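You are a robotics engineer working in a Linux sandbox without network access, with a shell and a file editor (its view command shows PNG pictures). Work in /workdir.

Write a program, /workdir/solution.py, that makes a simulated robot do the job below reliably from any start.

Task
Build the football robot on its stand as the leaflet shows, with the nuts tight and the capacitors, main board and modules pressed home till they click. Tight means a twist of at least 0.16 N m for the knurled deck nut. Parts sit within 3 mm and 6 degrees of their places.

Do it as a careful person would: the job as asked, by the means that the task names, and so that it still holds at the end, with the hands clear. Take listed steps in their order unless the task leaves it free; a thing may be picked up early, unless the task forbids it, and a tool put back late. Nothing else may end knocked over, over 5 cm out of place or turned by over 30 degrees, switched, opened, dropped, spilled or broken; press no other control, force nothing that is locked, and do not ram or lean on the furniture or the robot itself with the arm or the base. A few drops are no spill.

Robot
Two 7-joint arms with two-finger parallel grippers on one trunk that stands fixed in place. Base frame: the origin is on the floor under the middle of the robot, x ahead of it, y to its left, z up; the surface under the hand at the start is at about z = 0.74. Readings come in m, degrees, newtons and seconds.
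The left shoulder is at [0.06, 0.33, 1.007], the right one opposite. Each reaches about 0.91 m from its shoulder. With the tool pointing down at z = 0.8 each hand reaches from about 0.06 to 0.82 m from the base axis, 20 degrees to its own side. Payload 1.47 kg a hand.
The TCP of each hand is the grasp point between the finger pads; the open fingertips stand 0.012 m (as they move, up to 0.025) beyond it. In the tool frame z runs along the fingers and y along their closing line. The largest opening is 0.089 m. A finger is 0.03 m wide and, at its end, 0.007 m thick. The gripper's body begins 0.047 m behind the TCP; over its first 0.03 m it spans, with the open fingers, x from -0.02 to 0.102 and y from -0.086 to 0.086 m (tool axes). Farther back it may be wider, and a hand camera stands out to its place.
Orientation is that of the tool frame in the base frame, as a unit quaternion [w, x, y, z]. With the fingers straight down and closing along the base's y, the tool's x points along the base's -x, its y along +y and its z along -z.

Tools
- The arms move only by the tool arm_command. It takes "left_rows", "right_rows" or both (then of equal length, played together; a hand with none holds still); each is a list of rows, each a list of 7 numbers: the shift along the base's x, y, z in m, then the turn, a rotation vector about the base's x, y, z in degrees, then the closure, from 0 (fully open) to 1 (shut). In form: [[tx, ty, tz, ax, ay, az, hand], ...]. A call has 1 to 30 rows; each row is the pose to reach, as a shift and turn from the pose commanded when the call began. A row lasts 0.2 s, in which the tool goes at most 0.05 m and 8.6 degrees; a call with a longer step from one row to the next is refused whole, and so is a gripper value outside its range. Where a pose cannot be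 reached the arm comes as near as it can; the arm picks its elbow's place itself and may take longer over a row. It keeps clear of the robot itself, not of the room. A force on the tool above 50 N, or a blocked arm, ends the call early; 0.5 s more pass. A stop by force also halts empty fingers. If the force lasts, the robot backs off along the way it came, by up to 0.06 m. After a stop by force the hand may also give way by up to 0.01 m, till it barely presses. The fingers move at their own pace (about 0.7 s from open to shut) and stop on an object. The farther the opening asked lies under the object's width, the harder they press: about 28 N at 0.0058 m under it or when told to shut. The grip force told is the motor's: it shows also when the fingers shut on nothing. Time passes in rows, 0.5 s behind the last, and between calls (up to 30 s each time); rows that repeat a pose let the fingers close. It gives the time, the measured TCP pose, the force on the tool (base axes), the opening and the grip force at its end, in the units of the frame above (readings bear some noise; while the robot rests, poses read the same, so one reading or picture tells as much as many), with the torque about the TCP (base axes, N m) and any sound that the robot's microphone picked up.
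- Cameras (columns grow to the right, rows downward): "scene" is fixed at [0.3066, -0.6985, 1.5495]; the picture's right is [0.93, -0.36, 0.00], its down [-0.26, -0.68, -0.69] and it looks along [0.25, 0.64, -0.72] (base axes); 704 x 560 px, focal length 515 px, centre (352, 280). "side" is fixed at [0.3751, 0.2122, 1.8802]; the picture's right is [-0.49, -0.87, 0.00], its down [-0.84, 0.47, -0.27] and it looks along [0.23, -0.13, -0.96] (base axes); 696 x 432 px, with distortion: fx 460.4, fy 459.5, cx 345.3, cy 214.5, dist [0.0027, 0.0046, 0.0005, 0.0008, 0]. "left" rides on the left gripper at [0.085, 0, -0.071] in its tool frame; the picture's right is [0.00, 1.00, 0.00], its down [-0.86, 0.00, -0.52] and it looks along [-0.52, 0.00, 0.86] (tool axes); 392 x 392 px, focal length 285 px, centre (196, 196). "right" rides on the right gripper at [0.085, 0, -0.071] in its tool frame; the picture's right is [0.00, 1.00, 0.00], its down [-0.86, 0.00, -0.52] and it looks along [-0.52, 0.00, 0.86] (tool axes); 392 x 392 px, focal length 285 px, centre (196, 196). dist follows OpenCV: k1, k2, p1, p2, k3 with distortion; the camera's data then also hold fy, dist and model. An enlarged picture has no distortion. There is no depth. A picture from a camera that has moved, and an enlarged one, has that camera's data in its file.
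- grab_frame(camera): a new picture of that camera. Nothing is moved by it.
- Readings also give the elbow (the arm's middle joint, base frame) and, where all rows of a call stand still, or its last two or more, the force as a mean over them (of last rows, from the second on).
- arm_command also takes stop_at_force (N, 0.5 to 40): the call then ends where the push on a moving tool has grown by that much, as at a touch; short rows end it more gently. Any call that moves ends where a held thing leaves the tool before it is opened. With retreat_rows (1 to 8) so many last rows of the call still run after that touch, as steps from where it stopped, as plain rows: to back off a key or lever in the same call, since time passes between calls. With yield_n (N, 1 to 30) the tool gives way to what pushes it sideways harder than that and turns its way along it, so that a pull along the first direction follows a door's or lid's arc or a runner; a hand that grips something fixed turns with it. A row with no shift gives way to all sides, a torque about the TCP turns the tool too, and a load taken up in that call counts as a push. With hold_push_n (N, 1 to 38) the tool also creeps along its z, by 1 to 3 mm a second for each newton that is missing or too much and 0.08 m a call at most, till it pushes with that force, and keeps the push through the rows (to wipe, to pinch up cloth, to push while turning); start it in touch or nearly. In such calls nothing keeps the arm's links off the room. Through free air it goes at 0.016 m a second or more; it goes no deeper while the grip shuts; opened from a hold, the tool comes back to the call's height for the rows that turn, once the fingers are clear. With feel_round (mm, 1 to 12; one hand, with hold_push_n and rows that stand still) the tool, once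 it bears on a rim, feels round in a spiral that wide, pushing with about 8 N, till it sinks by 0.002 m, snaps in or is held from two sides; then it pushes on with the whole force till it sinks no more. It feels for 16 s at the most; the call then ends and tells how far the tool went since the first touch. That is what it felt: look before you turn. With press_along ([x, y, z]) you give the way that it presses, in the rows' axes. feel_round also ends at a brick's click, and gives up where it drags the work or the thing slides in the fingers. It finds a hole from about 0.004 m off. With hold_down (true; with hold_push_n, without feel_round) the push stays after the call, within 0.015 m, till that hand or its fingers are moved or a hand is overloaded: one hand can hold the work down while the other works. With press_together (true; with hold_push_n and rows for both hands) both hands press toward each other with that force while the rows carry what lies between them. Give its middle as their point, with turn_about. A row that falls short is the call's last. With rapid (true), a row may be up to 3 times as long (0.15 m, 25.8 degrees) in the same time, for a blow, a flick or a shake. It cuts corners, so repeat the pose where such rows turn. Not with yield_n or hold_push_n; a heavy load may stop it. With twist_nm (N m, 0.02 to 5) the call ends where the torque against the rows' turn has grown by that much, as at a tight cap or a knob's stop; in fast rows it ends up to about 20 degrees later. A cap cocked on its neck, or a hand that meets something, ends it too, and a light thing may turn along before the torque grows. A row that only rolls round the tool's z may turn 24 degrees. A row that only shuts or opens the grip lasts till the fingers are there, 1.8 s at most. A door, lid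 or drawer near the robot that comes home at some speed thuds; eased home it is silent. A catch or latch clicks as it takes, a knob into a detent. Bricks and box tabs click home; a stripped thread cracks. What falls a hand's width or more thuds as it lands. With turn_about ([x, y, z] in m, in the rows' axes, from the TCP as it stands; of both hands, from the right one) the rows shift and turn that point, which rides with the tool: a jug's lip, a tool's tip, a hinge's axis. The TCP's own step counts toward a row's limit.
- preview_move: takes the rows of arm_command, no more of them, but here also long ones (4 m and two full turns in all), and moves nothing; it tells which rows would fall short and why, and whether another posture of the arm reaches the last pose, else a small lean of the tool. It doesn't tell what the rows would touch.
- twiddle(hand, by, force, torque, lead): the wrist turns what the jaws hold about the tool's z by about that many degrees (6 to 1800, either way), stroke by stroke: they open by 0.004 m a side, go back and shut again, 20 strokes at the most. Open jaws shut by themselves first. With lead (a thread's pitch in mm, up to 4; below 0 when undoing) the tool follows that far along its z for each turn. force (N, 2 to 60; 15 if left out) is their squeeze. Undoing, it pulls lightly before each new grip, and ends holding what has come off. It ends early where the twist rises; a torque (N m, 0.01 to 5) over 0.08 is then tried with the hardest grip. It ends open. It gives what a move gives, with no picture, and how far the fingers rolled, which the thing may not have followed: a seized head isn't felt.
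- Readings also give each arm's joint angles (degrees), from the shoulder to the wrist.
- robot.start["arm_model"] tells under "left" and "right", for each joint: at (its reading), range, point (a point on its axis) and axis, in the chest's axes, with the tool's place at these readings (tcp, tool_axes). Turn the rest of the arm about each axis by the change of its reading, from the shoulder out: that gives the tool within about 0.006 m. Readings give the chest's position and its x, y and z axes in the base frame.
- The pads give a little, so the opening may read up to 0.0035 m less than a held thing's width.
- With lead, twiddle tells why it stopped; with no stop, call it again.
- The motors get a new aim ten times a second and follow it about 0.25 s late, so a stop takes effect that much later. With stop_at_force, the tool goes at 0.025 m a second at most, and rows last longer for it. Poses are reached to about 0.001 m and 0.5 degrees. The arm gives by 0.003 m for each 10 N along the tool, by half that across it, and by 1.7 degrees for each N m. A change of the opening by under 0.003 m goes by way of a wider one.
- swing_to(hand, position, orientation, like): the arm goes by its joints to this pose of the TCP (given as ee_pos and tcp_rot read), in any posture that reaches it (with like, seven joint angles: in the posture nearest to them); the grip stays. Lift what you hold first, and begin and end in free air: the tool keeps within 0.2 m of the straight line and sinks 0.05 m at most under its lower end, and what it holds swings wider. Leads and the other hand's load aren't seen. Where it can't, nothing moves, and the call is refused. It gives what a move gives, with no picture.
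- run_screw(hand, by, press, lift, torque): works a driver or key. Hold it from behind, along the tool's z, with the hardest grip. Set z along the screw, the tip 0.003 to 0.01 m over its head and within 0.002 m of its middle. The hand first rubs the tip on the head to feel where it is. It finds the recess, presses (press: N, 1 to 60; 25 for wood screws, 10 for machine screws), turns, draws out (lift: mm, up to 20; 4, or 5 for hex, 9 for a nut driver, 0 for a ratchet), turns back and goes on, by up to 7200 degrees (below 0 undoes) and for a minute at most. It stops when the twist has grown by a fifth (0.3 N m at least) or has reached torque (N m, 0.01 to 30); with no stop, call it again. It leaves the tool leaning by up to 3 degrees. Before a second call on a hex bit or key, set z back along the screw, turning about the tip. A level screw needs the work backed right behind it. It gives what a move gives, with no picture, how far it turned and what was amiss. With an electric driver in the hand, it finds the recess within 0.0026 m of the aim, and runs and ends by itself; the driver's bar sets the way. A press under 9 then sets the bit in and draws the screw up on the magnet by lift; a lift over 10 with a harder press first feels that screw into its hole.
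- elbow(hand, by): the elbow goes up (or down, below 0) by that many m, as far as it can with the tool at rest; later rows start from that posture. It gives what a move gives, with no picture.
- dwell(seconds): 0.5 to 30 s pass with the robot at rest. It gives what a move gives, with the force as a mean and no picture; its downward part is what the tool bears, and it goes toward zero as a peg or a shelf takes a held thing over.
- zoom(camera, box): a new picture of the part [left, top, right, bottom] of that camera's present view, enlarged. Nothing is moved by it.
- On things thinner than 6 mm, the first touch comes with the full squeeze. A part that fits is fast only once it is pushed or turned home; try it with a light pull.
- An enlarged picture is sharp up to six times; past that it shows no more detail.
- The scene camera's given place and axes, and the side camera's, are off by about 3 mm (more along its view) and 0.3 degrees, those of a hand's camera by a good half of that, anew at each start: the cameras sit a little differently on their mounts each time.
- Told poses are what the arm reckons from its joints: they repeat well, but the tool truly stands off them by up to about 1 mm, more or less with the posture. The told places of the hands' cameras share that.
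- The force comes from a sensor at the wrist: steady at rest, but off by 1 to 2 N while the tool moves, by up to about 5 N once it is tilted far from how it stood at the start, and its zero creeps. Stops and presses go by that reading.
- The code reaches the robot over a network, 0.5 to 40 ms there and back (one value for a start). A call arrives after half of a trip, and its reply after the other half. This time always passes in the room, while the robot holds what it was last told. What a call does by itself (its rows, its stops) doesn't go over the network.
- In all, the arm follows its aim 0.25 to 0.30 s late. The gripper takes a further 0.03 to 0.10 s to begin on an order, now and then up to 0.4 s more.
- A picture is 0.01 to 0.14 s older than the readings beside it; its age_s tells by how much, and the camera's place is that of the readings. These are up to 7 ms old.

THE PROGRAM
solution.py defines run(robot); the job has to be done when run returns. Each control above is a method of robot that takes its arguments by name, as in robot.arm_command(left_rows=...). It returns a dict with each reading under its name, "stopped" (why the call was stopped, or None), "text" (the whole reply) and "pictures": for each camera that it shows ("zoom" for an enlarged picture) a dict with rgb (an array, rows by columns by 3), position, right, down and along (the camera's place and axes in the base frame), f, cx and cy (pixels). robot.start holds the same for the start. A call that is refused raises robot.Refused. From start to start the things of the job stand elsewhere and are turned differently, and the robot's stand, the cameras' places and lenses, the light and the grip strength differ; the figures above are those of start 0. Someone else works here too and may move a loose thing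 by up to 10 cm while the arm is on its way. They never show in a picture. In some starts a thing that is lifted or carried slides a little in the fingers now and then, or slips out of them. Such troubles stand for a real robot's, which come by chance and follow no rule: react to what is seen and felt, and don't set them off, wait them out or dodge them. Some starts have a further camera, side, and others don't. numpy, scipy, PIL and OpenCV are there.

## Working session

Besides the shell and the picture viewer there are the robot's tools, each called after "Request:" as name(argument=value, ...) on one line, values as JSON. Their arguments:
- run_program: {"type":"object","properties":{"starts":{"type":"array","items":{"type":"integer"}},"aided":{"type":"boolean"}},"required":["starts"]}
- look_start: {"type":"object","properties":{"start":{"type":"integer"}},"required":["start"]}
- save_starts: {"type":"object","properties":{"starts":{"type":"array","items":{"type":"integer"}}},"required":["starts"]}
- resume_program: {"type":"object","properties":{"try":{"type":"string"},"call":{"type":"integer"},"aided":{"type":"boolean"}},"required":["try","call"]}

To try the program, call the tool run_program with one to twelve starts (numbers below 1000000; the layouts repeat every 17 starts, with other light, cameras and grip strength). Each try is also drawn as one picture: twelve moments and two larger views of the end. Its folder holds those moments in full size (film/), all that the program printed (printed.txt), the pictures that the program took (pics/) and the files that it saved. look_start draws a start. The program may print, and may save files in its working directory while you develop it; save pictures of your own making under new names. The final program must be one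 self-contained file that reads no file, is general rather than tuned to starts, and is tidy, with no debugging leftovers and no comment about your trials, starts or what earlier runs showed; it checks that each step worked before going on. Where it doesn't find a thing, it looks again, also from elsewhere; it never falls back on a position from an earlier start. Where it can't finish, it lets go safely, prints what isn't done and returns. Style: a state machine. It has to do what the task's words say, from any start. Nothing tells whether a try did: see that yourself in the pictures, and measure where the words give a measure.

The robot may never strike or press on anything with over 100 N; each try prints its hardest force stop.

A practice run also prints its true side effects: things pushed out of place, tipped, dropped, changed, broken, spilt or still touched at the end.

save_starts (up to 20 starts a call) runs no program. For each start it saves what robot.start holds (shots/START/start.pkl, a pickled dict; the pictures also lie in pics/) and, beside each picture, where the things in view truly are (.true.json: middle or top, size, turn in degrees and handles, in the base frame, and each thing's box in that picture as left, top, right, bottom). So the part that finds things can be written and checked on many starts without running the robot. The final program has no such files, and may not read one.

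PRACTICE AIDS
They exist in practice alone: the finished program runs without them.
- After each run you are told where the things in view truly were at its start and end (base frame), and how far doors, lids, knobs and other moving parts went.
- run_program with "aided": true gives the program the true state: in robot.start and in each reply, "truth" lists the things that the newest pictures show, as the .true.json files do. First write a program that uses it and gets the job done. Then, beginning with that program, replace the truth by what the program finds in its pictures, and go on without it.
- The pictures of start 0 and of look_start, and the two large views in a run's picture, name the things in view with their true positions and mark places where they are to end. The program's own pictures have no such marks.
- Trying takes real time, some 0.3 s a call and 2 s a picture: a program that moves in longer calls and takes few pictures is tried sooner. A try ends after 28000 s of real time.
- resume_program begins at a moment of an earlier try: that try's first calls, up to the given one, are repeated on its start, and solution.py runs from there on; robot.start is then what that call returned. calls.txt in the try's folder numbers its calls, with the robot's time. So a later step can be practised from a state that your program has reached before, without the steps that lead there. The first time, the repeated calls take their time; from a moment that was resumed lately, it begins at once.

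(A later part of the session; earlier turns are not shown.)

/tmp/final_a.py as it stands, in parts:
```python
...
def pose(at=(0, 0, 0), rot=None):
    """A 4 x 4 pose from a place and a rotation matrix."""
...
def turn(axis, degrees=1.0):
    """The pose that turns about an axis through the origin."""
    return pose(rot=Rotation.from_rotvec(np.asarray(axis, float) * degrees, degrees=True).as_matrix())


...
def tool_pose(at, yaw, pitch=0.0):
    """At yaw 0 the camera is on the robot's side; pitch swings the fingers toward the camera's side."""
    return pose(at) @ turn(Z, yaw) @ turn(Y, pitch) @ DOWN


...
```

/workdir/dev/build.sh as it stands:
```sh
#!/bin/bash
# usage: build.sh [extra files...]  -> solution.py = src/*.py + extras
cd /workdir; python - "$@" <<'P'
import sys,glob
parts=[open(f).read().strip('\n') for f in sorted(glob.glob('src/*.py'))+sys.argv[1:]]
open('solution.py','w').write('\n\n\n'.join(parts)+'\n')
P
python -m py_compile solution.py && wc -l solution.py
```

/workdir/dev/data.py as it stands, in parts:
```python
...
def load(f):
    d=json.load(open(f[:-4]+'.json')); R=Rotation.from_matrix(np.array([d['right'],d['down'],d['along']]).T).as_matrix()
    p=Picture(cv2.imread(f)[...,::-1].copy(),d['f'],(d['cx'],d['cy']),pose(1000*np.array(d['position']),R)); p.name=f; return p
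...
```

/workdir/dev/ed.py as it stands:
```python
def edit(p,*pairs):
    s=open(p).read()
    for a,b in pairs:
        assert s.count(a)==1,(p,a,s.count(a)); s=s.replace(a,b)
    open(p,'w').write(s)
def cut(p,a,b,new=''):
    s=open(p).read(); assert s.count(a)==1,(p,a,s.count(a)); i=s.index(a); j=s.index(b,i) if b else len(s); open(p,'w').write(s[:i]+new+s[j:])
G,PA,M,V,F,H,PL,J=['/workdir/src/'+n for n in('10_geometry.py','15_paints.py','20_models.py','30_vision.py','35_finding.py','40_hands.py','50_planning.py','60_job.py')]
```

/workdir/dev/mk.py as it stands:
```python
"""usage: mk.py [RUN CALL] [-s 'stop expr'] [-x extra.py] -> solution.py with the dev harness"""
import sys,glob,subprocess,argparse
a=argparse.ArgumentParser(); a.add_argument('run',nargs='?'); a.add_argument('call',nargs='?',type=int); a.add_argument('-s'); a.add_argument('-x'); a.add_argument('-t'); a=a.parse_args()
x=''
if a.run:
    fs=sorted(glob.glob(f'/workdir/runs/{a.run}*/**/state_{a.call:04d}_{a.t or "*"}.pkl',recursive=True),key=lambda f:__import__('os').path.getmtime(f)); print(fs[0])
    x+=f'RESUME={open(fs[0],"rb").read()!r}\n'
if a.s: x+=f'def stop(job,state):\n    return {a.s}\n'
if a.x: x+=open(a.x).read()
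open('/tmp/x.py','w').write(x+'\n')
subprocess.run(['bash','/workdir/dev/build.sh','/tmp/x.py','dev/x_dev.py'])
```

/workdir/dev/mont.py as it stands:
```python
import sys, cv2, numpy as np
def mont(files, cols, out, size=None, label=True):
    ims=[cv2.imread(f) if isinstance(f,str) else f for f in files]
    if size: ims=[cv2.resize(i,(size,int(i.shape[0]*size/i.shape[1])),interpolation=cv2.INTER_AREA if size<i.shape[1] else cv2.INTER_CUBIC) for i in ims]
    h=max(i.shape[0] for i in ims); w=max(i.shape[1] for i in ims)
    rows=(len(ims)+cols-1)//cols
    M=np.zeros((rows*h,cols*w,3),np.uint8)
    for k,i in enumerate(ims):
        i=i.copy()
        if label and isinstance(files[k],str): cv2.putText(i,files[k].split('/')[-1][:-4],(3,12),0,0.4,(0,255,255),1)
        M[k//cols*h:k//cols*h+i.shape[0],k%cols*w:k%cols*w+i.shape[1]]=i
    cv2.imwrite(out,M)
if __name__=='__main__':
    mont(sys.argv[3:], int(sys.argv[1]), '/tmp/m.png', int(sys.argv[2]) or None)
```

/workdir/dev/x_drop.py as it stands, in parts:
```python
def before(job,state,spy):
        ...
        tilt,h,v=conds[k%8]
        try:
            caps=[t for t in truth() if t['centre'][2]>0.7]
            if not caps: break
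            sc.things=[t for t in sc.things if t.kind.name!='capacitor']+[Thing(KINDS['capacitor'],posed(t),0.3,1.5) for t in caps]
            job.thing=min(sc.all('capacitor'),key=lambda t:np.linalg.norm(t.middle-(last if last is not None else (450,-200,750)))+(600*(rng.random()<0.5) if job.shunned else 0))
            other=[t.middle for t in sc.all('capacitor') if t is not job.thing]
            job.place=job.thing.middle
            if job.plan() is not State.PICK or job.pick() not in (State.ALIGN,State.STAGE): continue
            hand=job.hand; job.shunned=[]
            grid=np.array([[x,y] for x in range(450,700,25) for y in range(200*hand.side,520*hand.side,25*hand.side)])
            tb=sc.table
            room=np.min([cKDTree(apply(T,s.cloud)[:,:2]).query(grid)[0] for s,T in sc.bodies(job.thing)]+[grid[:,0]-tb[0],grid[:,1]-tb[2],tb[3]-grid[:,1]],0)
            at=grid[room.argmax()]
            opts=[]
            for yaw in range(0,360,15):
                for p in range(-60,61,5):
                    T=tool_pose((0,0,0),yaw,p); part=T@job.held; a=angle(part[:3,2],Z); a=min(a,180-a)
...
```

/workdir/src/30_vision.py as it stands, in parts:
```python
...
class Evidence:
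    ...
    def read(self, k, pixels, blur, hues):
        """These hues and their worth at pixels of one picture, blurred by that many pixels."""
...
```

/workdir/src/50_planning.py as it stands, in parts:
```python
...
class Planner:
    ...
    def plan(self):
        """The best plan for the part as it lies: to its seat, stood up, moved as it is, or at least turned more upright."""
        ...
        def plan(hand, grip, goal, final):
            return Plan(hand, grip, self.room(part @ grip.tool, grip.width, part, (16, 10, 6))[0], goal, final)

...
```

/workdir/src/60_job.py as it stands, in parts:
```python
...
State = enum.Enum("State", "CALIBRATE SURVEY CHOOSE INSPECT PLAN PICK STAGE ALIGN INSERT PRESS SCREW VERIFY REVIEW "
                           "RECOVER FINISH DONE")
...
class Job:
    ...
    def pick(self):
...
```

```bash
cd /workdir; python - <<'P'
exec(open('/workdir/dev/ed.py').read())
edit('/workdir/dev/x_drop.py',("            if job.plan() is not State.PICK or job.pick() not in (State.ALIGN,State.STAGE): continue\n",
"""            st=State.PLAN; job.visits.clear()
            for _ in range(7):
                if st in (State.PLAN,State.PICK,State.INSPECT): st=getattr(job,st.name.lower())()
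            if st not in (State.ALIGN,State.STAGE): print('skip',st,file=out,flush=True); continue
"""))
P
python dev/mk.py -x dev/x_drop.py
```

```text
2273 solution.py
```

Request:
run_program(starts=[0,1,3,4], aided=true)

```text
start 0: the program ran to its end; ended at 338 s after 163 calls; force stops 0; side effects: st can on the floor; st can on the floor; picture: runs/029_start0/film.png
truly, at the start (base frame, m): drive unit middle [0.79, 0.404, 0.759], turned 60.0 degrees; drive unit middle [0.433, 0.415, 0.759], turned 88.0 degrees; drive unit middle [0.508, 0.041, 0.768], turned 179.0 degrees; drive unit middle [0.411, 0.253, 0.759], turned 127.0 degrees; kicker solenoid middle [0.459, -0.076, 0.754], turned -147.0 degrees; dribbler head middle [0.546, -0.32, 0.767], turned 32.0 degrees; spacer sleeve middle [0.759, -0.188, 0.778], turned -88.0 degrees; spacer sleeve middle [0.76, -0.242, 0.778], turned -88.0 degrees; spacer sleeve middle [0.762, -0.297, 0.778], turned -88.0 degrees; deck plate middle [0.654, 0.169, 0.747], turned -101.0 degrees; battery pack middle [0.671, -0.446, 0.795], turned -90.0 degrees; kicker capacitor middle [0.486, -0.452, 0.765], turned -101.0 degrees; kicker capacitor middle [0.648, -0.176, 0.765], turned -56.0 degrees; knurled deck nut middle [0.598, -0.424, 0.747], turned 134.0 degrees; knurled deck nut middle [0.593, -0.196, 0.747], turned 66.0 degrees; knurled deck nut middle [0.495, -0.148, 0.747], turned -116.0 degrees
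truly, at the end (base frame, m): drive unit middle [0.79, 0.404, 0.759], turned 60.0 degrees; drive unit middle [0.433, 0.415, 0.759], turned 88.0 degrees; drive unit middle [0.508, 0.041, 0.768], turned 179.0 degrees; drive unit middle [0.411, 0.253, 0.759], turned 127.0 degrees; kicker solenoid middle [0.459, -0.076, 0.754], turned -147.0 degrees; dribbler head middle [0.546, -0.32, 0.767], turned 32.0 degrees; spacer sleeve middle [0.759, -0.188, 0.778], turned -88.0 degrees; spacer sleeve middle [0.76, -0.242, 0.778], turned -88.0 degrees; spacer sleeve middle [0.762, -0.297, 0.778], turned -88.0 degrees; deck plate middle [0.654, 0.169, 0.747], turned -101.0 degrees; battery pack middle [0.671, -0.446, 0.795], turned -90.0 degrees; kicker capacitor middle [0.405, -0.447, 0.012], turned -44.0 degrees; kicker capacitor middle [0.139, -0.568, 0.011], turned -79.0 degrees; knurled deck nut middle [0.598, -0.424, 0.747], turned 134.0 degrees; knurled deck nut middle [0.593, -0.196, 0.747], turned 66.0 degrees; knurled deck nut middle [0.495, -0.148, 0.747], turned -116.0 degrees
calls 163 real 567 {'arm_command': 322, 'grab_frame': 43, 'zoom': 23, 'dwell': 18, 'swing_to': 5} cpu 85 left 19

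start 1: the program ran to its end; ended at 1149 s after 530 calls; force stops 0; side effects: none; picture: runs/029_start1/film.png
truly, at the start (base frame, m): drive unit middle [0.311, 0.337, 0.759], turned -121.0 degrees; drive unit middle [0.344, 0.287, 0.759], turned 81.0 degrees; drive unit middle [0.318, -0.1, 0.759], turned -152.0 degrees; drive unit middle [0.311, 0.071, 0.759], turned -122.0 degrees; kicker solenoid middle [0.441, -0.409, 0.754], turned 27.0 degrees; dribbler head middle [0.479, -0.296, 0.767], turned -107.0 degrees; spacer sleeve middle [0.588, -0.258, 0.778], turned -77.0 degrees; spacer sleeve middle [0.6, -0.312, 0.778], turned -77.0 degrees; spacer sleeve middle [0.612, -0.365, 0.778], turned -77.0 degrees; deck plate middle [0.594, 0.121, 0.747], turned -136.0 degrees; battery pack middle [0.749, -0.459, 0.757], turned 16.0 degrees; kicker capacitor middle [0.342, -0.17, 0.765], turned 176.0 degrees; kicker capacitor middle [0.688, -0.579, 0.765], turned 49.0 degrees; knurled deck nut middle [0.694, -0.223, 0.747], turned 83.0 degrees; knurled deck nut middle [0.75, -0.4, 0.747], turned -133.0 degrees; knurled deck nut middle [0.368, -0.499, 0.747], turned 43.0 degrees
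truly, at the end (base frame, m): drive unit middle [0.311, 0.337, 0.759], turned -121.0 degrees; drive unit middle [0.344, 0.287, 0.759], turned 81.0 degrees; drive unit middle [0.318, -0.1, 0.759], turned -152.0 degrees; drive unit middle [0.311, 0.071, 0.759], turned -122.0 degrees; kicker solenoid middle [0.452, -0.42, 0.754], turned 34.0 degrees; dribbler head middle [0.482, -0.293, 0.767], turned -108.0 degrees; spacer sleeve middle [0.588, -0.258, 0.778], turned -77.0 degrees; spacer sleeve middle [0.6, -0.312, 0.778], turned -77.0 degrees; spacer sleeve middle [0.612, -0.365, 0.778], turned -77.0 degrees; deck plate middle [0.594, 0.121, 0.747], turned -136.0 degrees; battery pack middle [0.749, -0.459, 0.757], turned 16.0 degrees; kicker capacitor middle [0.435, -0.519, 0.751], turned 117.0 degrees; kicker capacitor middle [0.482, -0.389, 0.751], turned -144.0 degrees; knurled deck nut middle [0.694, -0.223, 0.747], turned 83.0 degrees; knurled deck nut middle [0.75, -0.4, 0.747], turned -133.0 degrees; knurled deck nut middle [0.368, -0.499, 0.747], turned 43.0 degrees
calls 530 real 1603 {'arm_command': 1142, 'grab_frame': 87, 'zoom': 65, 'dwell': 55, 'swing_to': 3, 'elbow': 4} cpu 173 left 19

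start 3: the program ran to its end; ended at 1136 s after 495 calls; force stops 0; side effects: none; picture: runs/029_start3/film.png
truly, at the start (base frame, m): drive unit middle [0.337, 0.266, 0.759], turned -91.0 degrees; drive unit middle [0.539, 0.473, 0.759], turned 102.0 degrees; drive unit middle [0.315, 0.49, 0.759], turned -167.0 degrees; drive unit middle [0.398, 0.027, 0.759], turned 8.0 degrees; kicker solenoid middle [0.425, -0.24, 0.754], turned -133.0 degrees; dribbler head middle [0.447, -0.548, 0.767], turned -123.0 degrees; spacer sleeve middle [0.64, -0.23, 0.778], turned -90.0 degrees; spacer sleeve middle [0.64, -0.285, 0.778], turned -90.0 degrees; spacer sleeve middle [0.64, -0.34, 0.778], turned -90.0 degrees; deck plate middle [0.605, 0.153, 0.747], turned 89.0 degrees; battery pack middle [0.557, -0.466, 0.795], turned 30.0 degrees; kicker capacitor middle [0.403, -0.162, 0.765], turned 87.0 degrees; kicker capacitor middle [0.461, -0.436, 0.765], turned -81.0 degrees; knurled deck nut middle [0.506, -0.336, 0.747], turned -13.0 degrees; knurled deck nut middle [0.666, -0.001, 0.747], turned -56.0 degrees; knurled deck nut middle [0.665, -0.097, 0.747], turned 103.0 degrees
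truly, at the end (base frame, m): drive unit middle [0.337, 0.266, 0.759], turned -91.0 degrees; drive unit middle [0.539, 0.473, 0.759], turned 102.0 degrees; drive unit middle [0.315, 0.49, 0.759], turned -167.0 degrees; drive unit middle [0.398, 0.027, 0.759], turned 8.0 degrees; kicker solenoid middle [0.42, -0.235, 0.754], turned -147.0 degrees; dribbler head middle [0.451, -0.593, 0.748], turned -112.0 degrees; spacer sleeve middle [0.64, -0.23, 0.778], turned -90.0 degrees; spacer sleeve middle [0.64, -0.285, 0.778], turned -90.0 degrees; spacer sleeve middle [0.64, -0.34, 0.778], turned -90.0 degrees; deck plate middle [0.605, 0.153, 0.747], turned 89.0 degrees; battery pack middle [0.599, -0.533, 0.749], turned 30.0 degrees; kicker capacitor middle [0.381, -0.255, 0.751], turned 96.0 degrees; kicker capacitor middle [0.421, -0.385, 0.751], turned 37.0 degrees; knurled deck nut middle [0.506, -0.336, 0.747], turned -13.0 degrees; knurled deck nut middle [0.666, -0.001, 0.747], turned -56.0 degrees; knurled deck nut middle [0.665, -0.097, 0.747], turned 103.0 degrees
calls 495 real 1555 {'arm_command': 1097, 'grab_frame': 80, 'zoom': 55, 'dwell': 48, 'elbow': 5, 'swing_to': 8} cpu 183 left 19

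start 4: the program ran to its end; ended at 1130 s after 501 calls; force stops 0; side effects: st can on the floor; picture: runs/029_start4/film.png
truly, at the start (base frame, m): drive unit middle [0.578, 0.446, 0.759], turned 3.0 degrees; drive unit middle [0.382, 0.342, 0.759], turned 96.0 degrees; drive unit middle [0.452, -0.006, 0.77], turned 136.0 degrees; drive unit middle [0.551, 0.211, 0.759], turned -80.0 degrees; kicker solenoid middle [0.485, -0.214, 0.754], turned 121.0 degrees; dribbler head middle [0.472, -0.311, 0.767], turned -20.0 degrees; spacer sleeve middle [0.698, -0.218, 0.778], turned -90.0 degrees; spacer sleeve middle [0.698, -0.273, 0.778], turned -90.0 degrees; spacer sleeve middle [0.697, -0.328, 0.778], turned -90.0 degrees; deck plate middle [0.71, 0.209, 0.747], turned 75.0 degrees; battery pack middle [0.609, -0.349, 0.795], turned -60.0 degrees; kicker capacitor middle [0.388, -0.308, 0.765], turned -76.0 degrees; kicker capacitor middle [0.436, -0.509, 0.765], turned 47.0 degrees; knurled deck nut middle [0.376, -0.14, 0.747], turned 134.0 degrees; knurled deck nut middle [0.639, -0.223, 0.747], turned -12.0 degrees; knurled deck nut middle [0.826, -0.449, 0.747], turned 71.0 degrees
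truly, at the end (base frame, m): drive unit middle [0.578, 0.446, 0.759], turned 3.0 degrees; drive unit middle [0.382, 0.342, 0.759], turned 96.0 degrees; drive unit middle [0.452, -0.006, 0.77], turned 136.0 degrees; drive unit middle [0.551, 0.211, 0.759], turned -80.0 degrees; kicker solenoid middle [0.485, -0.214, 0.754], turned 121.0 degrees; dribbler head middle [0.448, -0.302, 0.767], turned -19.0 degrees; spacer sleeve middle [0.698, -0.218, 0.778], turned -90.0 degrees; spacer sleeve middle [0.699, -0.273, 0.778], turned -91.0 degrees; spacer sleeve middle [0.698, -0.327, 0.778], turned -91.0 degrees; deck plate middle [0.71, 0.209, 0.747], turned 75.0 degrees; battery pack middle [0.663, -0.312, 0.758], turned -60.0 degrees; kicker capacitor middle [0.558, -0.509, 0.011], turned -27.0 degrees; kicker capacitor middle [0.413, 0.363, 0.751], turned 168.0 degrees; knurled deck nut middle [0.376, -0.14, 0.747], turned 134.0 degrees; knurled deck nut middle [0.639, -0.223, 0.747], turned -12.0 degrees; knurled deck nut middle [0.826, -0.449, 0.747], turned 71.0 degrees
calls 501 real 1550 {'arm_command': 1101, 'grab_frame': 85, 'zoom': 52, 'dwell': 70, 'swing_to': 12, 'elbow': 3} cpu 151 left 19
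```

```bash
cd /workdir; cp /tmp/final_a.py solution.py; cat runs/029_*/drops.txt | grep -v ^tilt | cut -c1-120 | sort | uniq -c; python - <<'P'
import glob,collections,re
D=collections.defaultdict(list)
for f in glob.glob('/workdir/runs/029_*/drops.txt'):
    for l in open(f):
        w=l.split()
        if w[0]=='tilt':
            D[int(w[1])>35,w[3],w[5]].append('LOST' if w[-1]=='LOST' or int(w[13])<700 else w[9]+('u' if int(w[-1])<30 or int(w[-1])>150 else ''))
for k in sorted(D): print('tilted' if k[0] else 'upright','h',k[1],'v',k[2],sorted(D[k],key=lambda s:int(s.strip('u')) if s!='LOST' else 9999))
P
```

```text
      5 skip State.SURVEY
      1 trouble OutOfReach('the right hand fell short by 17 mm and 0 degrees')
      2 trouble Refused('it found no way there; nothing moved')
      2 trouble Trouble('the capacitor does not sit in the fingers as it should')
      2 trouble Trouble('the capacitor has slipped out')
      1 trouble Trouble('the fingers closed to 50 mm on the capacitor')
     21 trouble Trouble('the fingers met something on their way to the capacitor')
      1 trouble2 OutOfReach('the right hand fell short by 71 mm and 0 degrees')
      2 trouble2 OutOfReach('the right hand fell short by 78 mm and 0 degrees')
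upright h 128 v 0.35 ['8', '12', '14', '52', '53', '56', '59', '161', 'LOST']
upright h 128 v 1.0 ['41', '57', '62', '123', '123', 'LOST']
upright h 45 v 0.35 ['24', '32', '36', '36', '39', '110', 'LOST']
upright h 45 v 1.0 ['22', '33', '41', '43', '48', '54', '55', 'LOST']
tilted h 128 v 0.35 ['26', '54', '86', '221', 'LOST']
tilted h 128 v 1.0 ['49', '89', '103', '103', '106u', '182', '198', '286u', 'LOST']
tilted h 45 v 0.35 ['39u', '41', '42', '47u', '70', '81', '113', '115', '214', 'LOST']
tilted h 45 v 1.0 ['4', '13', '28', '49', '69', '72', '79', '93', '328', 'LOST']
```

```bash
cd /workdir; for r in 0 1 3 4; do echo == $r; cut -c1-90 runs/029_start$r/drops.txt | sed 's/the fingers met something on their way to the capacitor/MET/; s/trouble Trouble//; s/room.*moved/m/; s/along.*z/z/' | tr '\n' ';' | cut -c1-1500; echo; done; grep -h "hover\|!" runs/029_start1/log.txt | cut -c1-150 | head -50
```

```text
== 0
tilt 0 h 45 v 1.0 m 54 z 751 endtilt 90;tilt 23 h 45 v 0.35 m 32 z 751 endtilt 90;tilt 1 h 128 v 1.0 m 62 z 751 endtilt 90;tilt 68 h 45 v 0.35 m 47 z 765 endtilt 0;tilt 60 h 128 v 1.0 m 49 z 751 endtilt 90;trouble Refused('it found no way there; nothing moved');trouble2 OutOfReach('the right hand fell short by 78 mm and 0 degrees');trouble Refused('it found no way there; nothing moved');trouble2 OutOfReach('the right hand fell short by 78 mm and 0 degrees');

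== 1
tilt 0 h 128 v 1.0 m 57 z 751 endtilt 90;tilt 2 h 45 v 1.0 m 33 z 751 endtilt 90;('the capacitor has slipped out');tilt 0 h 45 v 0.35 m 36 z 751 endtilt 90;('the capacitor does not sit in the fingers as it should');tilt 1 h 128 v 0.35 m 8 z 751 endtilt 90;tilt 70 h 45 v 1.0 m 4 z 751 endtilt 90;tilt 71 h 128 v 1.0 m 89 z 751 endtilt 90;tilt 90 h 128 v 1.0 m 103 z 1063 endtilt 90;skip State.SURVEY;skip State.SURVEY;('MET');tilt 68 h 45 v 0.35 m 42 z 751 endtilt 90;tilt 0 h 128 v 0.35 m 53 z 751 endtilt 90;('MET');('MET');('MET');tilt 70 h 45 v 0.35 m 41 z 751 endtilt 90;tilt 2 h 128 v 0.35 m 59 z 751 endtilt 90;('MET');('MET');tilt 2 h 128 v 1.0 m 41 z 751 endtilt 90;('the capacitor has slipped out');('MET');tilt 0 h 45 v 1.0 m 22 z 751 endtilt 90;tilt 0 h 128 v 1.0 m 123 z 751 endtilt 90;tilt 24 h 128 v 0.35 m 14 z 751 endtilt 90;tilt 70 h 128 v 1.0 m 106 z 765 endtilt 0;tilt 60 h 45 v 1.0 m 28 z 751 endtilt 90;tilt 68 h 45 v 0.35 m 70 z 751 endtilt 90;tilt 2 h 45 v 0.35 m 24 z 751 endtilt 90;

== 3
tilt 60 h 128 v 0.35 m 54 z 756 endtilt 78;tilt 24 h 45 v 1.0 m 48 z 751 endtilt 90;tilt 0 h 45 v 0.35 m 110 z 751 endtilt 90;tilt 72 h 128 v 1.0 m 103 z 751 endtilt 90;tilt 90 h 45 v 1.0 m 328 z 1060 endtilt 90;skip State.SURVEY;skip State.SURVEY;('MET');('the capacitor does not sit in the fingers as it should');tilt 70 h 45 v 1.0 m 13 z 751 endtilt 90;tilt 70 h 45 v 0.35 m 113 z 751 endtilt 90;tilt 0 h 128 v 0.35 m 161 z 751 endtilt 90;('MET');('MET');('MET');('MET');tilt 70 h 45 v 1.0 m 72 z 751 endtilt 90;tilt 1 h 128 v 0.35 m 56 z 751 endtilt 90;tilt 70 h 128 v 1.0 m 182 z 751 endtilt 90;tilt 70 h 128 v 0.35 m 221 z 751 endtilt 90;('MET');('MET');('MET');('MET');('MET');('MET');('MET');('MET');('MET');tilt 70 h 45 v 1.0 m 93 z 751 endtilt 90;tilt 0 h 45 v 1.0 m 43 z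 751 endtilt 90;tilt 69 h 45 v 0.35 m 39 z 765 endtilt 180;tilt 60 h 45 v 1.0 m 49 z 751 endtilt 90;

== 4
tilt 1 h 45 v 0.35 m 39 z 751 endtilt 90;tilt 70 h 128 v 1.0 m 286 z 765 endtilt 180;tilt 1 h 128 v 0.35 m 52 z 751 endtilt 90;tilt 0 h 128 v 1.0 m 123 z 751 endtilt 90;tilt 70 h 45 v 1.0 m 69 z 751 endtilt 90;tilt 68 h 128 v 0.35 m 86 z 751 endtilt 90;tilt 25 h 45 v 1.0 m 55 z 751 endtilt 90;tilt 70 h 45 v 0.35 m 81 z 751 endtilt 90;tilt 69 h 128 v 0.35 m 26 z 751 endtilt 90;tilt 70 h 45 v 1.0 m 79 z 751 endtilt 90;tilt 23 h 128 v 0.35 m 12 z 751 endtilt 90;trouble OutOfReach('the right hand fell short by 17 mm and 0 degrees');trouble2 OutOfReach('the right hand fell short by 71 mm and 0 degrees');tilt 68 h 45 v 0.35 m 115 z 751 endtilt 90;tilt 24 h 45 v 1.0 m 41 z 751 endtilt 90;tilt 2 h 45 v 0.35 m 36 z 751 endtilt 90;tilt 70 h 128 v 1.0 m 198 z 760 endtilt 90;tilt 90 h 45 v 0.35 m 214 z 1063 endtilt 90;skip State.SURVEY;('the fingers closed to 50 mm on the capacitor');tilt 60 h 45 v 1.0 m 83 z 11 endtilt 90;tilt 2 h 45 v 0.35 m 83 z 11 endtilt 90;tilt 0 h 45 v 1.0 m 83 z 11 endtilt 90;tilt 2 h 128 v 0.35 m 83 z 11 endtilt 90;tilt 60 h 128 v 0.35 m 83 z 11 endtilt 90;tilt 24 h 128 v 1.0 m 83 z 11 endtilt 90;tilt 68 h 45 v 0.35 m 83 z 11 endtilt 90;tilt 72 h 128 v 1.0 m 1015 z 11 endtilt 90;

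     46 hover 0.67 [truth-est [ 0.8 -0.4 -0.1] tilt 0/0 yaw 176.0/-0]
      ! 53 heard: thud
     61 hover 0.43 [truth-est [ 1.5 -0.5  0.1] tilt 90/90 yaw -99.0/-9]
      ! swing 78 right [-18.5, -27.9, -9.0, 124.4, -4.4, 83.4, -46.2]
     81 hover 0.46 [truth-est [ 1.1  0.5 -0.3] tilt 90/90 yaw 122.0/32]
      ! 87 stopped in row 8 (right hand): the held thing left the tool; the commanded pose is now the measured one
     95 hover 0.63 [truth-est [0.4 0.4 0.1] tilt 0/0 yaw 49.0/0]
     112 hover 0.62 [truth-est [-0.  -0.7 -0. ] tilt 90/90 yaw -152.0/118]
     126 hover 0.66 [truth-est [-0.4 -0.4 -0. ] tilt 0/0 yaw 134.0/0]
      ! 135 heard: thud
     143 hover 0.66 [truth-est [ 0.4  0.1 -0.2] tilt 90/90 yaw 78.0/-12]
     160 hover 0.00 [truth-est [-44.  32.   0.] tilt 90/90 yaw 88.0/156]
     182 hover 0.46 [truth-est [-0.2  0.6 -1.1] tilt 90/89 yaw 62.0/153]
      ! 191 heard: thud
     199 hover 0.35 [truth-est [ 0.6  0.5 -0.1] tilt 90/90 yaw -155.0/115]
     217 hover 0.00 [truth-est [-21.  57.  52.] tilt 90/90 yaw 110.0/110]
     234 hover 0.03 [truth-est [-4.8 20.  68. ] tilt 90/90 yaw 107.0/107]
     247 hover 0.47 [truth-est [ 1.1  0.3 -0.3] tilt 90/90 yaw 122.0/32]
     256 hover 0.46 [truth-est [ 0.9 -0.2  0. ] tilt 90/90 yaw -148.0/-58]
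     274 hover 0.58 [truth-est [ 1.  -0.2 -0.3] tilt 90/90 yaw 93.0/3]
      ! 284 heard: thud
     292 hover 0.30 [truth-est [ 0.6 -0.2  0. ] tilt 90/90 yaw -143.0/127]
     300 hover 0.30 [truth-est [ 0.6 -0.3  0. ] tilt 90/90 yaw -143.0/-53]
     308 hover 0.28 [truth-est [1.1 0.1 0. ] tilt 90/90 yaw -143.0/-53]
     316 hover 0.47 [truth-est [ 1.   0.6 -0.3] tilt 90/90 yaw 122.0/32]
     333 hover 0.36 [truth-est [ 0.1  0.3 -0.1] tilt 90/90 yaw 178.0/88]
      ! 341 heard: thud
     350 hover 0.37 [truth-est [ 0.  -0.9  0. ] tilt 90/90 yaw -153.0/-63]
     359 hover 0.57 [truth-est [-0.1  0.6 -0.3] tilt 90/90 yaw -153.0/117]
     368 hover 0.42 [truth-est [ 0.2 -0.6  0. ] tilt 90/90 yaw -153.0/-63]
      ! 378 heard: thud
     387 hover 0.47 [truth-est [ 0.5 -0.6 -0.2] tilt 90/90 yaw 66.0/-24]
     400 hover 0.34 [truth-est [ 0.8 -0.3  0. ] tilt 90/90 yaw -144.0/-54]
     408 hover 0.45 [truth-est [ 1.  -0.  -0.2] tilt 90/90 yaw 67.0/-23]
     428 hover 0.56 [truth-est [ 0.4 -0.6 -0.2] tilt 90/90 yaw -2.0/88]
      ! 438 heard: thud
     446 hover 0.42 [truth-est [ 1.  -0.2 -0. ] tilt 90/90 yaw 62.0/-28]
      ! 456 heard: thud, thud
     464 hover 0.47 [truth-est [ 1.   0.9 -0.3] tilt 90/90 yaw 163.0/73]
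      ! 473 heard: thud
     481 hover 0.66 [truth-est [ 0.5 -0.2 -0. ] tilt 0/0 yaw 116.0/0]
     497 hover 0.47 [truth-est [ 0.2 -1.1  0. ] tilt 90/90 yaw -162.0/-72]
     516 hover 0.70 [truth-est [-0.2 -0.3 -0.1] tilt 90/90 yaw -47.0/43]
```

```bash
cd /workdir; tail -12 runs/029_start0/log.txt | cut -c1-200; tail -42 runs/029_start0/calls.txt | tr '\n' ';'; echo; grep -n "swing" runs/029_start4/log.txt | cut -c1-120; ls runs/029_start0/film; python dev/mont.py 3 500 runs/029_start0/film/{09,10,11}*.png runs/029_start1/p_0292.jpg runs/029_start1/p_0350.jpg runs/029_start1/p_0400.jpg
```

```text
     122 grip 21.60 22 [-0.28 -0.23  0.2 ]
     124 held 0.71 [-0.34  0.11  0.03 -0.04 -0.23  0.  ] 0.71 [-0.77  0.12  0.91 -0.04  0.1   0.  ] 21.60
      ! 127 heard: thud
     135 hover 0.70 [truth-est [-0.3 -0.9  0. ] tilt 90/90 yaw 47.0/-43]
     140 grip 22.10 22 [-0.24 -0.27 -0.04]
     142 held 0.58 [-0.56  0.09  0.12  0.01  0.16 -0.01] 0.58 [-0.82  0.1   0.29 -0.    0.   -0.01] 22.10
      ! 147 heard: thud, thud
      ! 148 heard: thud, thud
     152 hover 0.70 [truth-est [-0.2 -0.8 -0. ] tilt 0/0 yaw -101.0/0]
     154 grip 21.60 22 [-0.37 -0.4   0.34]
     156 held 0.74 [ 0.38 -0.29  0.31  0.36 -0.13  0.  ] 0.75 [ 0.63 -0.34 -0.29  0.47 -0.46  0.  ] 21.60
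      ! 161 heard: thud, thud
120 256.6 s arm_command;121 257.5 s arm_command;122 258.4 s arm_command;123 261.0 s arm_command;124 261.0 s zoom;125 268.4 s arm_command;126 269.1 s arm_command;127 270.9 s arm_command;128 272.4 s arm_command;129 275.9 s dwell;130 280.7 s arm_command;131 280.7 s grab_frame;132 280.7 s grab_frame;133 283.7 s arm_command;134 288.1 s arm_command;135 288.1 s zoom;136 292.1 s arm_command;137 293.0 s arm_command;138 294.0 s arm_command;139 294.9 s arm_command;140 296.0 s arm_command;141 298.6 s arm_command;142 298.6 s zoom;143 303.7 s arm_command;144 306.2 s arm_command;145 307.4 s arm_command;146 308.5 s arm_command;147 309.3 s arm_command;148 309.3 s grab_frame;149 310.5 s arm_command;150 316.9 s arm_command;151 316.9 s zoom;152 320.9 s arm_command;153 322.1 s arm_command;154 324.6 s arm_command;155 324.6 s zoom;156 328.5 s arm_command;157 335.1 s arm_command;158 336.0 s arm_command;159 337.1 s arm_command;160 337.9 s arm_command;161 337.9 s grab_frame;
16:      ! swing 111 right [-18.7, -28.0, -8.9, 124.4, -4.2, 83.3, -46.1]
24:      ! swing 146 right [-18.7, -27.9, -8.9, 124.2, -4.1, 83.6, -46.0]
52:      ! swing 285 right [-18.7, -28.0, -8.7, 124.4, -4.3, 83.3, -46.0]
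00_0s.png
01_32s.png
02_52s.png
03_105s.png
04_125s.png
05_153s.png
06_170s.png
07_208s.png
08_232s.png
09_268s.png
10_296s.png
11_338s.png
```

View /tmp/m.png

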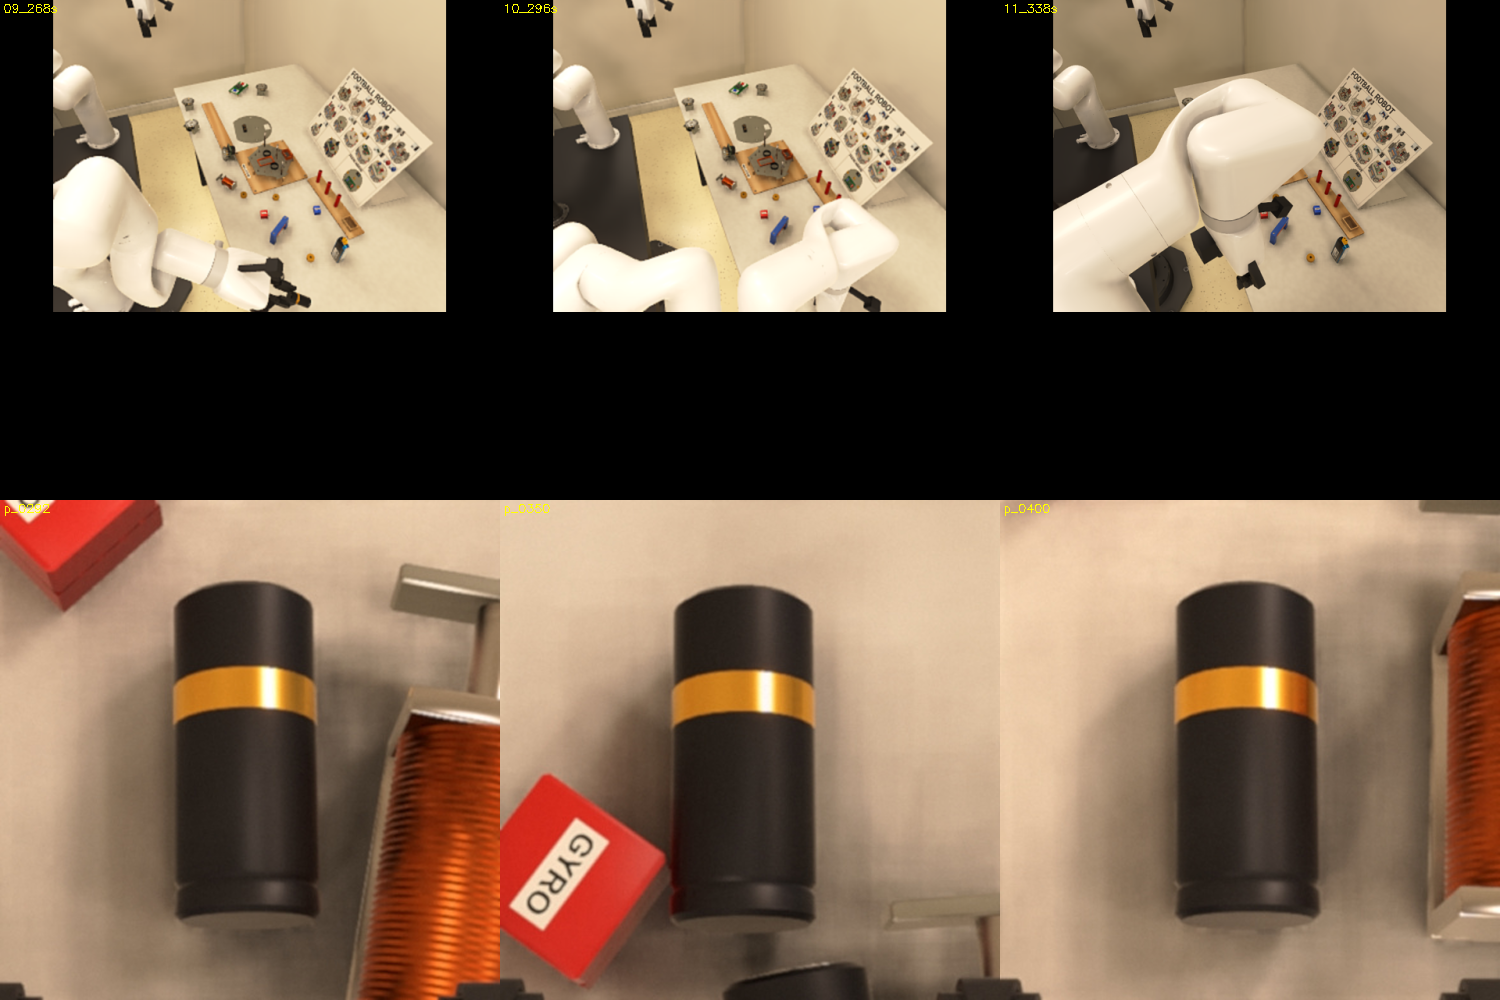

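```bash
cd /workdir; cat > solution.py <<'P'
import numpy as np
def run(robot):
    r=robot.dwell(seconds=0.5)
    print({k:np.round(v,3).tolist() for k,v in r.items() if k.startswith('right') and ('ee' in k or 'rot' in k or 'joint' in k or 'elbow' in k)})
    print(robot.preview_move(right_rows=[[0,0,0.04,0,0,0,0.3],[0,0,0.08,0,0,0,0.3]])['text'][:500])
    for by in (0.2,0.2):
        try:
            r=robot.elbow(hand='right',by=by); print('elbow',r['right_joint angles'],r['right_elbow'],[l for l in r['text'].split('\n') if not l.startswith(('left','right','chest','time'))])
        except robot.Refused as e: print('refused',e)
P
python - <<'P'
import pickle
d=pickle.load(open('/workdir/shots/0/start.pkl','rb'))
print(d['arm_model']['right']['range'])
P
```

```text
[[-175.0, 175.0], [-116.0, 118.0], [-175.0, 175.0], [-3.0, 181.0], [-175.0, 175.0], [-95.0, 178.0], [-175.0, 175.0]]
```

Request:
resume_program(try="029_start0", call=160, aided=true)

```text
start 0: the program ran to its end; ended at 341 s after 4 calls; force stops 0; side effects: st can on the floor; picture: runs/030_start0/film.png
truly, at the start (base frame, m): drive unit middle [0.79, 0.404, 0.759], turned 60.0 degrees; drive unit middle [0.433, 0.415, 0.759], turned 88.0 degrees; drive unit middle [0.508, 0.041, 0.768], turned 179.0 degrees; drive unit middle [0.411, 0.253, 0.759], turned 127.0 degrees; kicker solenoid middle [0.459, -0.076, 0.754], turned -147.0 degrees; dribbler head middle [0.546, -0.32, 0.767], turned 32.0 degrees; spacer sleeve middle [0.759, -0.188, 0.778], turned -88.0 degrees; spacer sleeve middle [0.76, -0.242, 0.778], turned -88.0 degrees; spacer sleeve middle [0.762, -0.297, 0.778], turned -88.0 degrees; deck plate middle [0.654, 0.169, 0.747], turned -101.0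 degrees; battery pack middle [0.671, -0.446, 0.795], turned -90.0 degrees; kicker capacitor middle [0.486, -0.452, 0.765], turned -101.0 degrees; kicker capacitor middle [0.648, -0.176, 0.765], turned -56.0 degrees; knurled deck nut middle [0.598, -0.424, 0.747], turned 134.0 degrees; knurled deck nut middle [0.593, -0.196, 0.747], turned 66.0 degrees; knurled deck nut middle [0.495, -0.148, 0.747], turned -116.0 degrees
truly, at the end (base frame, m): drive unit middle [0.79, 0.404, 0.759], turned 60.0 degrees; drive unit middle [0.433, 0.415, 0.759], turned 88.0 degrees; drive unit middle [0.508, 0.041, 0.768], turned 179.0 degrees; drive unit middle [0.411, 0.253, 0.759], turned 127.0 degrees; kicker solenoid middle [0.459, -0.076, 0.754], turned -147.0 degrees; dribbler head middle [0.546, -0.32, 0.767], turned 32.0 degrees; spacer sleeve middle [0.759, -0.188, 0.778], turned -88.0 degrees; spacer sleeve middle [0.76, -0.242, 0.778], turned -88.0 degrees; spacer sleeve middle [0.762, -0.297, 0.778], turned -88.0 degrees; deck plate middle [0.654, 0.169, 0.747], turned -101.0 degrees; battery pack middle [0.671, -0.446, 0.795], turned -90.0 degrees; kicker capacitor middle [0.585, -0.636, 0.751], turned 8.0 degrees; knurled deck nut middle [0.598, -0.424, 0.747], turned 134.0 degrees; knurled deck nut middle [0.593, -0.196, 0.747], turned 66.0 degrees; knurled deck nut middle [0.495, -0.148, 0.747], turned -116.0 degrees; main board middle [0.695, 0.465, 0.755], turned 37.0 degrees
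{'right_ee_pos': [0.359, -0.492, 1.073], 'right_tcp_rot': [0.024, 0.993, 0.119, -0.007], 'right_joint angles': [86.1, -42.4, -70.5, 102.1, 138.0, -95.1, -175.2], 'right_elbow': [0.097, -0.518, 1.235]}
right hand would fall short: row 1, 2 (row 1: joint 6, 7 at its end (1 is at the shoulder); short by 0.037 m and 0.0 degrees; another posture of the arm reaches the last pose)
elbow [86.0, -42.4, -70.5, 102.1, 138.0, -95.1, -175.2] [0.097, -0.518, 1.235] []
elbow [86.0, -42.4, -70.5, 102.1, 138.0, -95.1, -175.2] [0.097, -0.518, 1.235] []
```

```bash
cd /workdir; python - <<'P'
import glob,pickle,numpy as np
for d in sorted(glob.glob('runs/02[1-7]*')):
    J=[]
    for f in glob.glob(d+'/state_*.pkl'):
        s=pickle.load(open(f,'rb'))
        for h in('left','right'): J.append(s['last'][h+'_joint angles'])
    if J:
        J=np.array(J); print(d[5:],'J5 %.0f J6min %.0f J6max %.0f J7 %.0f |'%(np.abs(J[:,4]).max(),J[:,5].min(),J[:,5].max(),np.abs(J[:,6]).max()),end=' ')
P
bash dev/build.sh; cat >> solution.py <<'P'
def run(robot):
    r=robot.dwell(seconds=0.5)
    like=[-20, -30, -10, 125, 0, 88, -45]
    def sw(T,like):
        x,y,z,w=Rotation.from_matrix(T[:3,:3]).as_quat()
        try:
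            r=robot.swing_to(hand='right',position=list(T[:3,3]/1000),orientation=[w,x,y,z],like=like); print('ok',T[:3,3].round(),r['right_joint angles'],r['time'],r['stopped']); return True
        except robot.Refused as e: print('no',T[:3,3].round(),e); return False
    rest=tool_pose((350,-500,1080),-160)
    for lean,at in ((0,(350,-500,1080)),(30,(480,-500,1120)),(45,(540,-500,1160)),(60,(580,-500,1200)),(75,(620,-500,1260)),(90,(620,-500,1320))):
        print(lean,end=' ')
        if sw(pose(at)@turn(Y,-lean)@pose(rot=rest[:3,:3]),like): break
    sw(rest,like)
P
```

```text
021_start10 J5 20 J6min 73 J6max 76 J7 151 | 021_start11 J5 25 J6min 70 J6max 86 J7 154 | 021_start12 J5 27 J6min 69 J6max 82 J7 154 | 021_start14 J5 21 J6min 70 J6max 74 J7 153 | 021_start15 J5 28 J6min 80 J6max 84 J7 156 | 021_start2 J5 10 J6min 88 J6max 90 J7 142 | 021_start3 J5 27 J6min 84 J6max 93 J7 139 | 021_start5 J5 20 J6min 72 J6max 75 J7 153 | 021_start6 J5 14 J6min 78 J6max 87 J7 156 | 021_start7 J5 23 J6min 71 J6max 88 J7 152 | 021_start8 J5 28 J6min 66 J6max 88 J7 143 | 021_start9 J5 105 J6min 19 J6max 100 J7 156 | 022_start10 J5 71 J6min 15 J6max 100 J7 158 | 022_start11 J5 72 J6min 21 J6max 93 J7 154 | 022_start2 J5 115 J6min 21 J6max 102 J7 169 | 022_start3 J5 67 J6min 2 J6max 97 J7 144 | 022_start5 J5 76 J6min 22 J6max 96 J7 153 | 022_start6 J5 137 J6min -8 J6max 100 J7 156 | 022_start7 J5 49 J6min 41 J6max 101 J7 152 | 025_start27 J5 81 J6min 24 J6max 105 J7 149 | 025_start29 J5 82 J6min -19 J6max 92 J7 150 | 025_start30 J5 73 J6min 22 J6max 105 J7 160 | 025_start31 J5 73 J6min 5 J6max 99 J7 165 | 025_start32 J5 81 J6min 25 J6max 89 J7 151 | 025_start33 J5 88 J6min 14 J6max 102 J7 160 | 025_start34 J5 80 J6min 19 J6max 95 J7 162 | 025_start42 J5 90 J6min 12 J6max 106 J7 149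 | 026_start35 J5 74 J6min -17 J6max 94 J7 164 | 026_start36 J5 113 J6min 18 J6max 96 J7 170 | 026_start37 J5 76 J6min 15 J6max 90 J7 163 | 026_start38 J5 79 J6min 22 J6max 95 J7 152 | 026_start41 J5 73 J6min 7 J6max 91 J7 151 | 026_start48 J5 88 J6min 16 J6max 95 J7 149 | 026_start50 J5 93 J6min 15 J6max 94 J7 146 | 026_start51 J5 69 J6min 4 J6max 92 J7 150 | 027_start39 J5 76 J6min 7 J6max 104 J7 150 | 027_start40 J5 76 J6min 24 J6max 103 J7 151 | 027_start43 J5 92 J6min -10 J6max 101 J7 158 | 027_start44 J5 84 J6min 11 J6max 103 J7 155 | 027_start45 J5 81 J6min 22 J6max 98 J7 146 | 027_start46 J5 100 J6min -18 J6max 101 J7 156 | 027_start47 J5 67 J6min 20 J6max 109 J7 160 | 027_start49 J5 80 J6min 18 J6max 89 J7 159 | 2123 solution.py
```

Request:
resume_program(try="029_start0", call=160, aided=true)

```text
start 0: the program ran to its end; ended at 347 s after 3 calls; force stops 0; side effects: st can on the floor; picture: runs/031_start0/film.png
truly, at the start (base frame, m): drive unit middle [0.79, 0.404, 0.759], turned 60.0 degrees; drive unit middle [0.433, 0.415, 0.759], turned 88.0 degrees; drive unit middle [0.508, 0.041, 0.768], turned 179.0 degrees; drive unit middle [0.411, 0.253, 0.759], turned 127.0 degrees; kicker solenoid middle [0.459, -0.076, 0.754], turned -147.0 degrees; dribbler head middle [0.546, -0.32, 0.767], turned 32.0 degrees; spacer sleeve middle [0.759, -0.188, 0.778], turned -88.0 degrees; spacer sleeve middle [0.76, -0.242, 0.778], turned -88.0 degrees; spacer sleeve middle [0.762, -0.297, 0.778], turned -88.0 degrees; deck plate middle [0.654, 0.169, 0.747], turned -101.0 degrees; battery pack middle [0.671, -0.446, 0.795], turned -90.0 degrees; kicker capacitor middle [0.486, -0.452, 0.765], turned -101.0 degrees; kicker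 capacitor middle [0.648, -0.176, 0.765], turned -56.0 degrees; knurled deck nut middle [0.598, -0.424, 0.747], turned 134.0 degrees; knurled deck nut middle [0.593, -0.196, 0.747], turned 66.0 degrees; knurled deck nut middle [0.495, -0.148, 0.747], turned -116.0 degrees
truly, at the end (base frame, m): drive unit middle [0.79, 0.404, 0.759], turned 60.0 degrees; drive unit middle [0.433, 0.415, 0.759], turned 88.0 degrees; drive unit middle [0.508, 0.041, 0.768], turned 179.0 degrees; drive unit middle [0.411, 0.253, 0.759], turned 127.0 degrees; kicker solenoid middle [0.459, -0.076, 0.754], turned -147.0 degrees; dribbler head middle [0.546, -0.32, 0.767], turned 32.0 degrees; spacer sleeve middle [0.759, -0.188, 0.778], turned -88.0 degrees; spacer sleeve middle [0.76, -0.242, 0.778], turned -88.0 degrees; spacer sleeve middle [0.762, -0.297, 0.778], turned -88.0 degrees; deck plate middle [0.654, 0.169, 0.747], turned -101.0 degrees; battery pack middle [0.671, -0.446, 0.795], turned -90.0 degrees; kicker capacitor middle [0.49, -0.473, 0.011], turned -80.0 degrees; kicker capacitor middle [0.585, -0.636, 0.751], turned 8.0 degrees; knurled deck nut middle [0.598, -0.424, 0.747], turned 134.0 degrees; knurled deck nut middle [0.593, -0.196, 0.747], turned 66.0 degrees; knurled deck nut middle [0.495, -0.148, 0.747], turned -116.0 degrees
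0 ok [ 350. -500. 1080.] [-19.0, -28.0, -8.5, 124.4, -4.2, 83.4, -46.0] 345.8 None
ok [ 350. -500. 1080.] [-19.0, -28.0, -8.5, 124.4, -4.2, 83.4, -46.0] 346.6 None
```

Request:
resume_program(try="029_start0", call=158, aided=true)

```text
start 0: the program ran to its end; ended at 338 s after 8 calls; force stops 0; side effects: st can is still touched; picture: runs/032_start0/film.png
truly, at the start (base frame, m): drive unit middle [0.79, 0.404, 0.759], turned 60.0 degrees; drive unit middle [0.433, 0.415, 0.759], turned 88.0 degrees; drive unit middle [0.508, 0.041, 0.768], turned 179.0 degrees; drive unit middle [0.411, 0.253, 0.759], turned 127.0 degrees; kicker solenoid middle [0.459, -0.076, 0.754], turned -147.0 degrees; dribbler head middle [0.546, -0.32, 0.767], turned 32.0 degrees; spacer sleeve middle [0.759, -0.188, 0.778], turned -88.0 degrees; spacer sleeve middle [0.76, -0.242, 0.778], turned -88.0 degrees; spacer sleeve middle [0.762, -0.297, 0.778], turned -88.0 degrees; deck plate middle [0.654, 0.169, 0.747], turned -101.0 degrees; battery pack middle [0.671, -0.446, 0.795], turned -90.0 degrees; kicker capacitor middle [0.486, -0.452, 0.765], turned -101.0 degrees; kicker capacitor middle [0.648, -0.176, 0.765], turned -56.0 degrees; knurled deck nut middle [0.598, -0.424, 0.747], turned 134.0 degrees; knurled deck nut middle [0.593, -0.196, 0.747], turned 66.0 degrees; knurled deck nut middle [0.495, -0.148, 0.747], turned -116.0 degrees
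truly, at the end (base frame, m): drive unit middle [0.79, 0.404, 0.759], turned 60.0 degrees; drive unit middle [0.433, 0.415, 0.759], turned 88.0 degrees; drive unit middle [0.508, 0.041, 0.768], turned 179.0 degrees; drive unit middle [0.411, 0.253, 0.759], turned 127.0 degrees; kicker solenoid middle [0.459, -0.076, 0.754], turned -147.0 degrees; dribbler head middle [0.546, -0.32, 0.767], turned 32.0 degrees; spacer sleeve middle [0.759, -0.188, 0.778], turned -88.0 degrees; spacer sleeve middle [0.76, -0.242, 0.778], turned -88.0 degrees; spacer sleeve middle [0.762, -0.297, 0.778], turned -88.0 degrees; deck plate middle [0.654, 0.169, 0.747], turned -101.0 degrees; battery pack middle [0.671, -0.446, 0.795], turned -90.0 degrees; kicker capacitor middle [0.357, -0.496, 1.03], turned 3.0 degrees; kicker capacitor middle [0.585, -0.636, 0.751], turned 8.0 degrees; knurled deck nut middle [0.598, -0.424, 0.747], turned 134.0 degrees; knurled deck nut middle [0.593, -0.196, 0.747], turned 66.0 degrees; knurled deck nut middle [0.495, -0.148, 0.747], turned -116.0 degrees
0 no [ 350. -500. 1080.] it found no way there; nothing moved
30 no [ 480. -500. 1120.] it found no way there; nothing moved
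45 no [ 540. -500. 1160.] it found no way there; nothing moved
60 no [ 580. -500. 1200.] it found no way there; nothing moved
75 no [ 620. -500. 1260.] it found no way there; nothing moved
90 no [ 620. -500. 1320.] it found no way there; nothing moved
no [ 350. -500. 1080.] it found no way there; nothing moved
```

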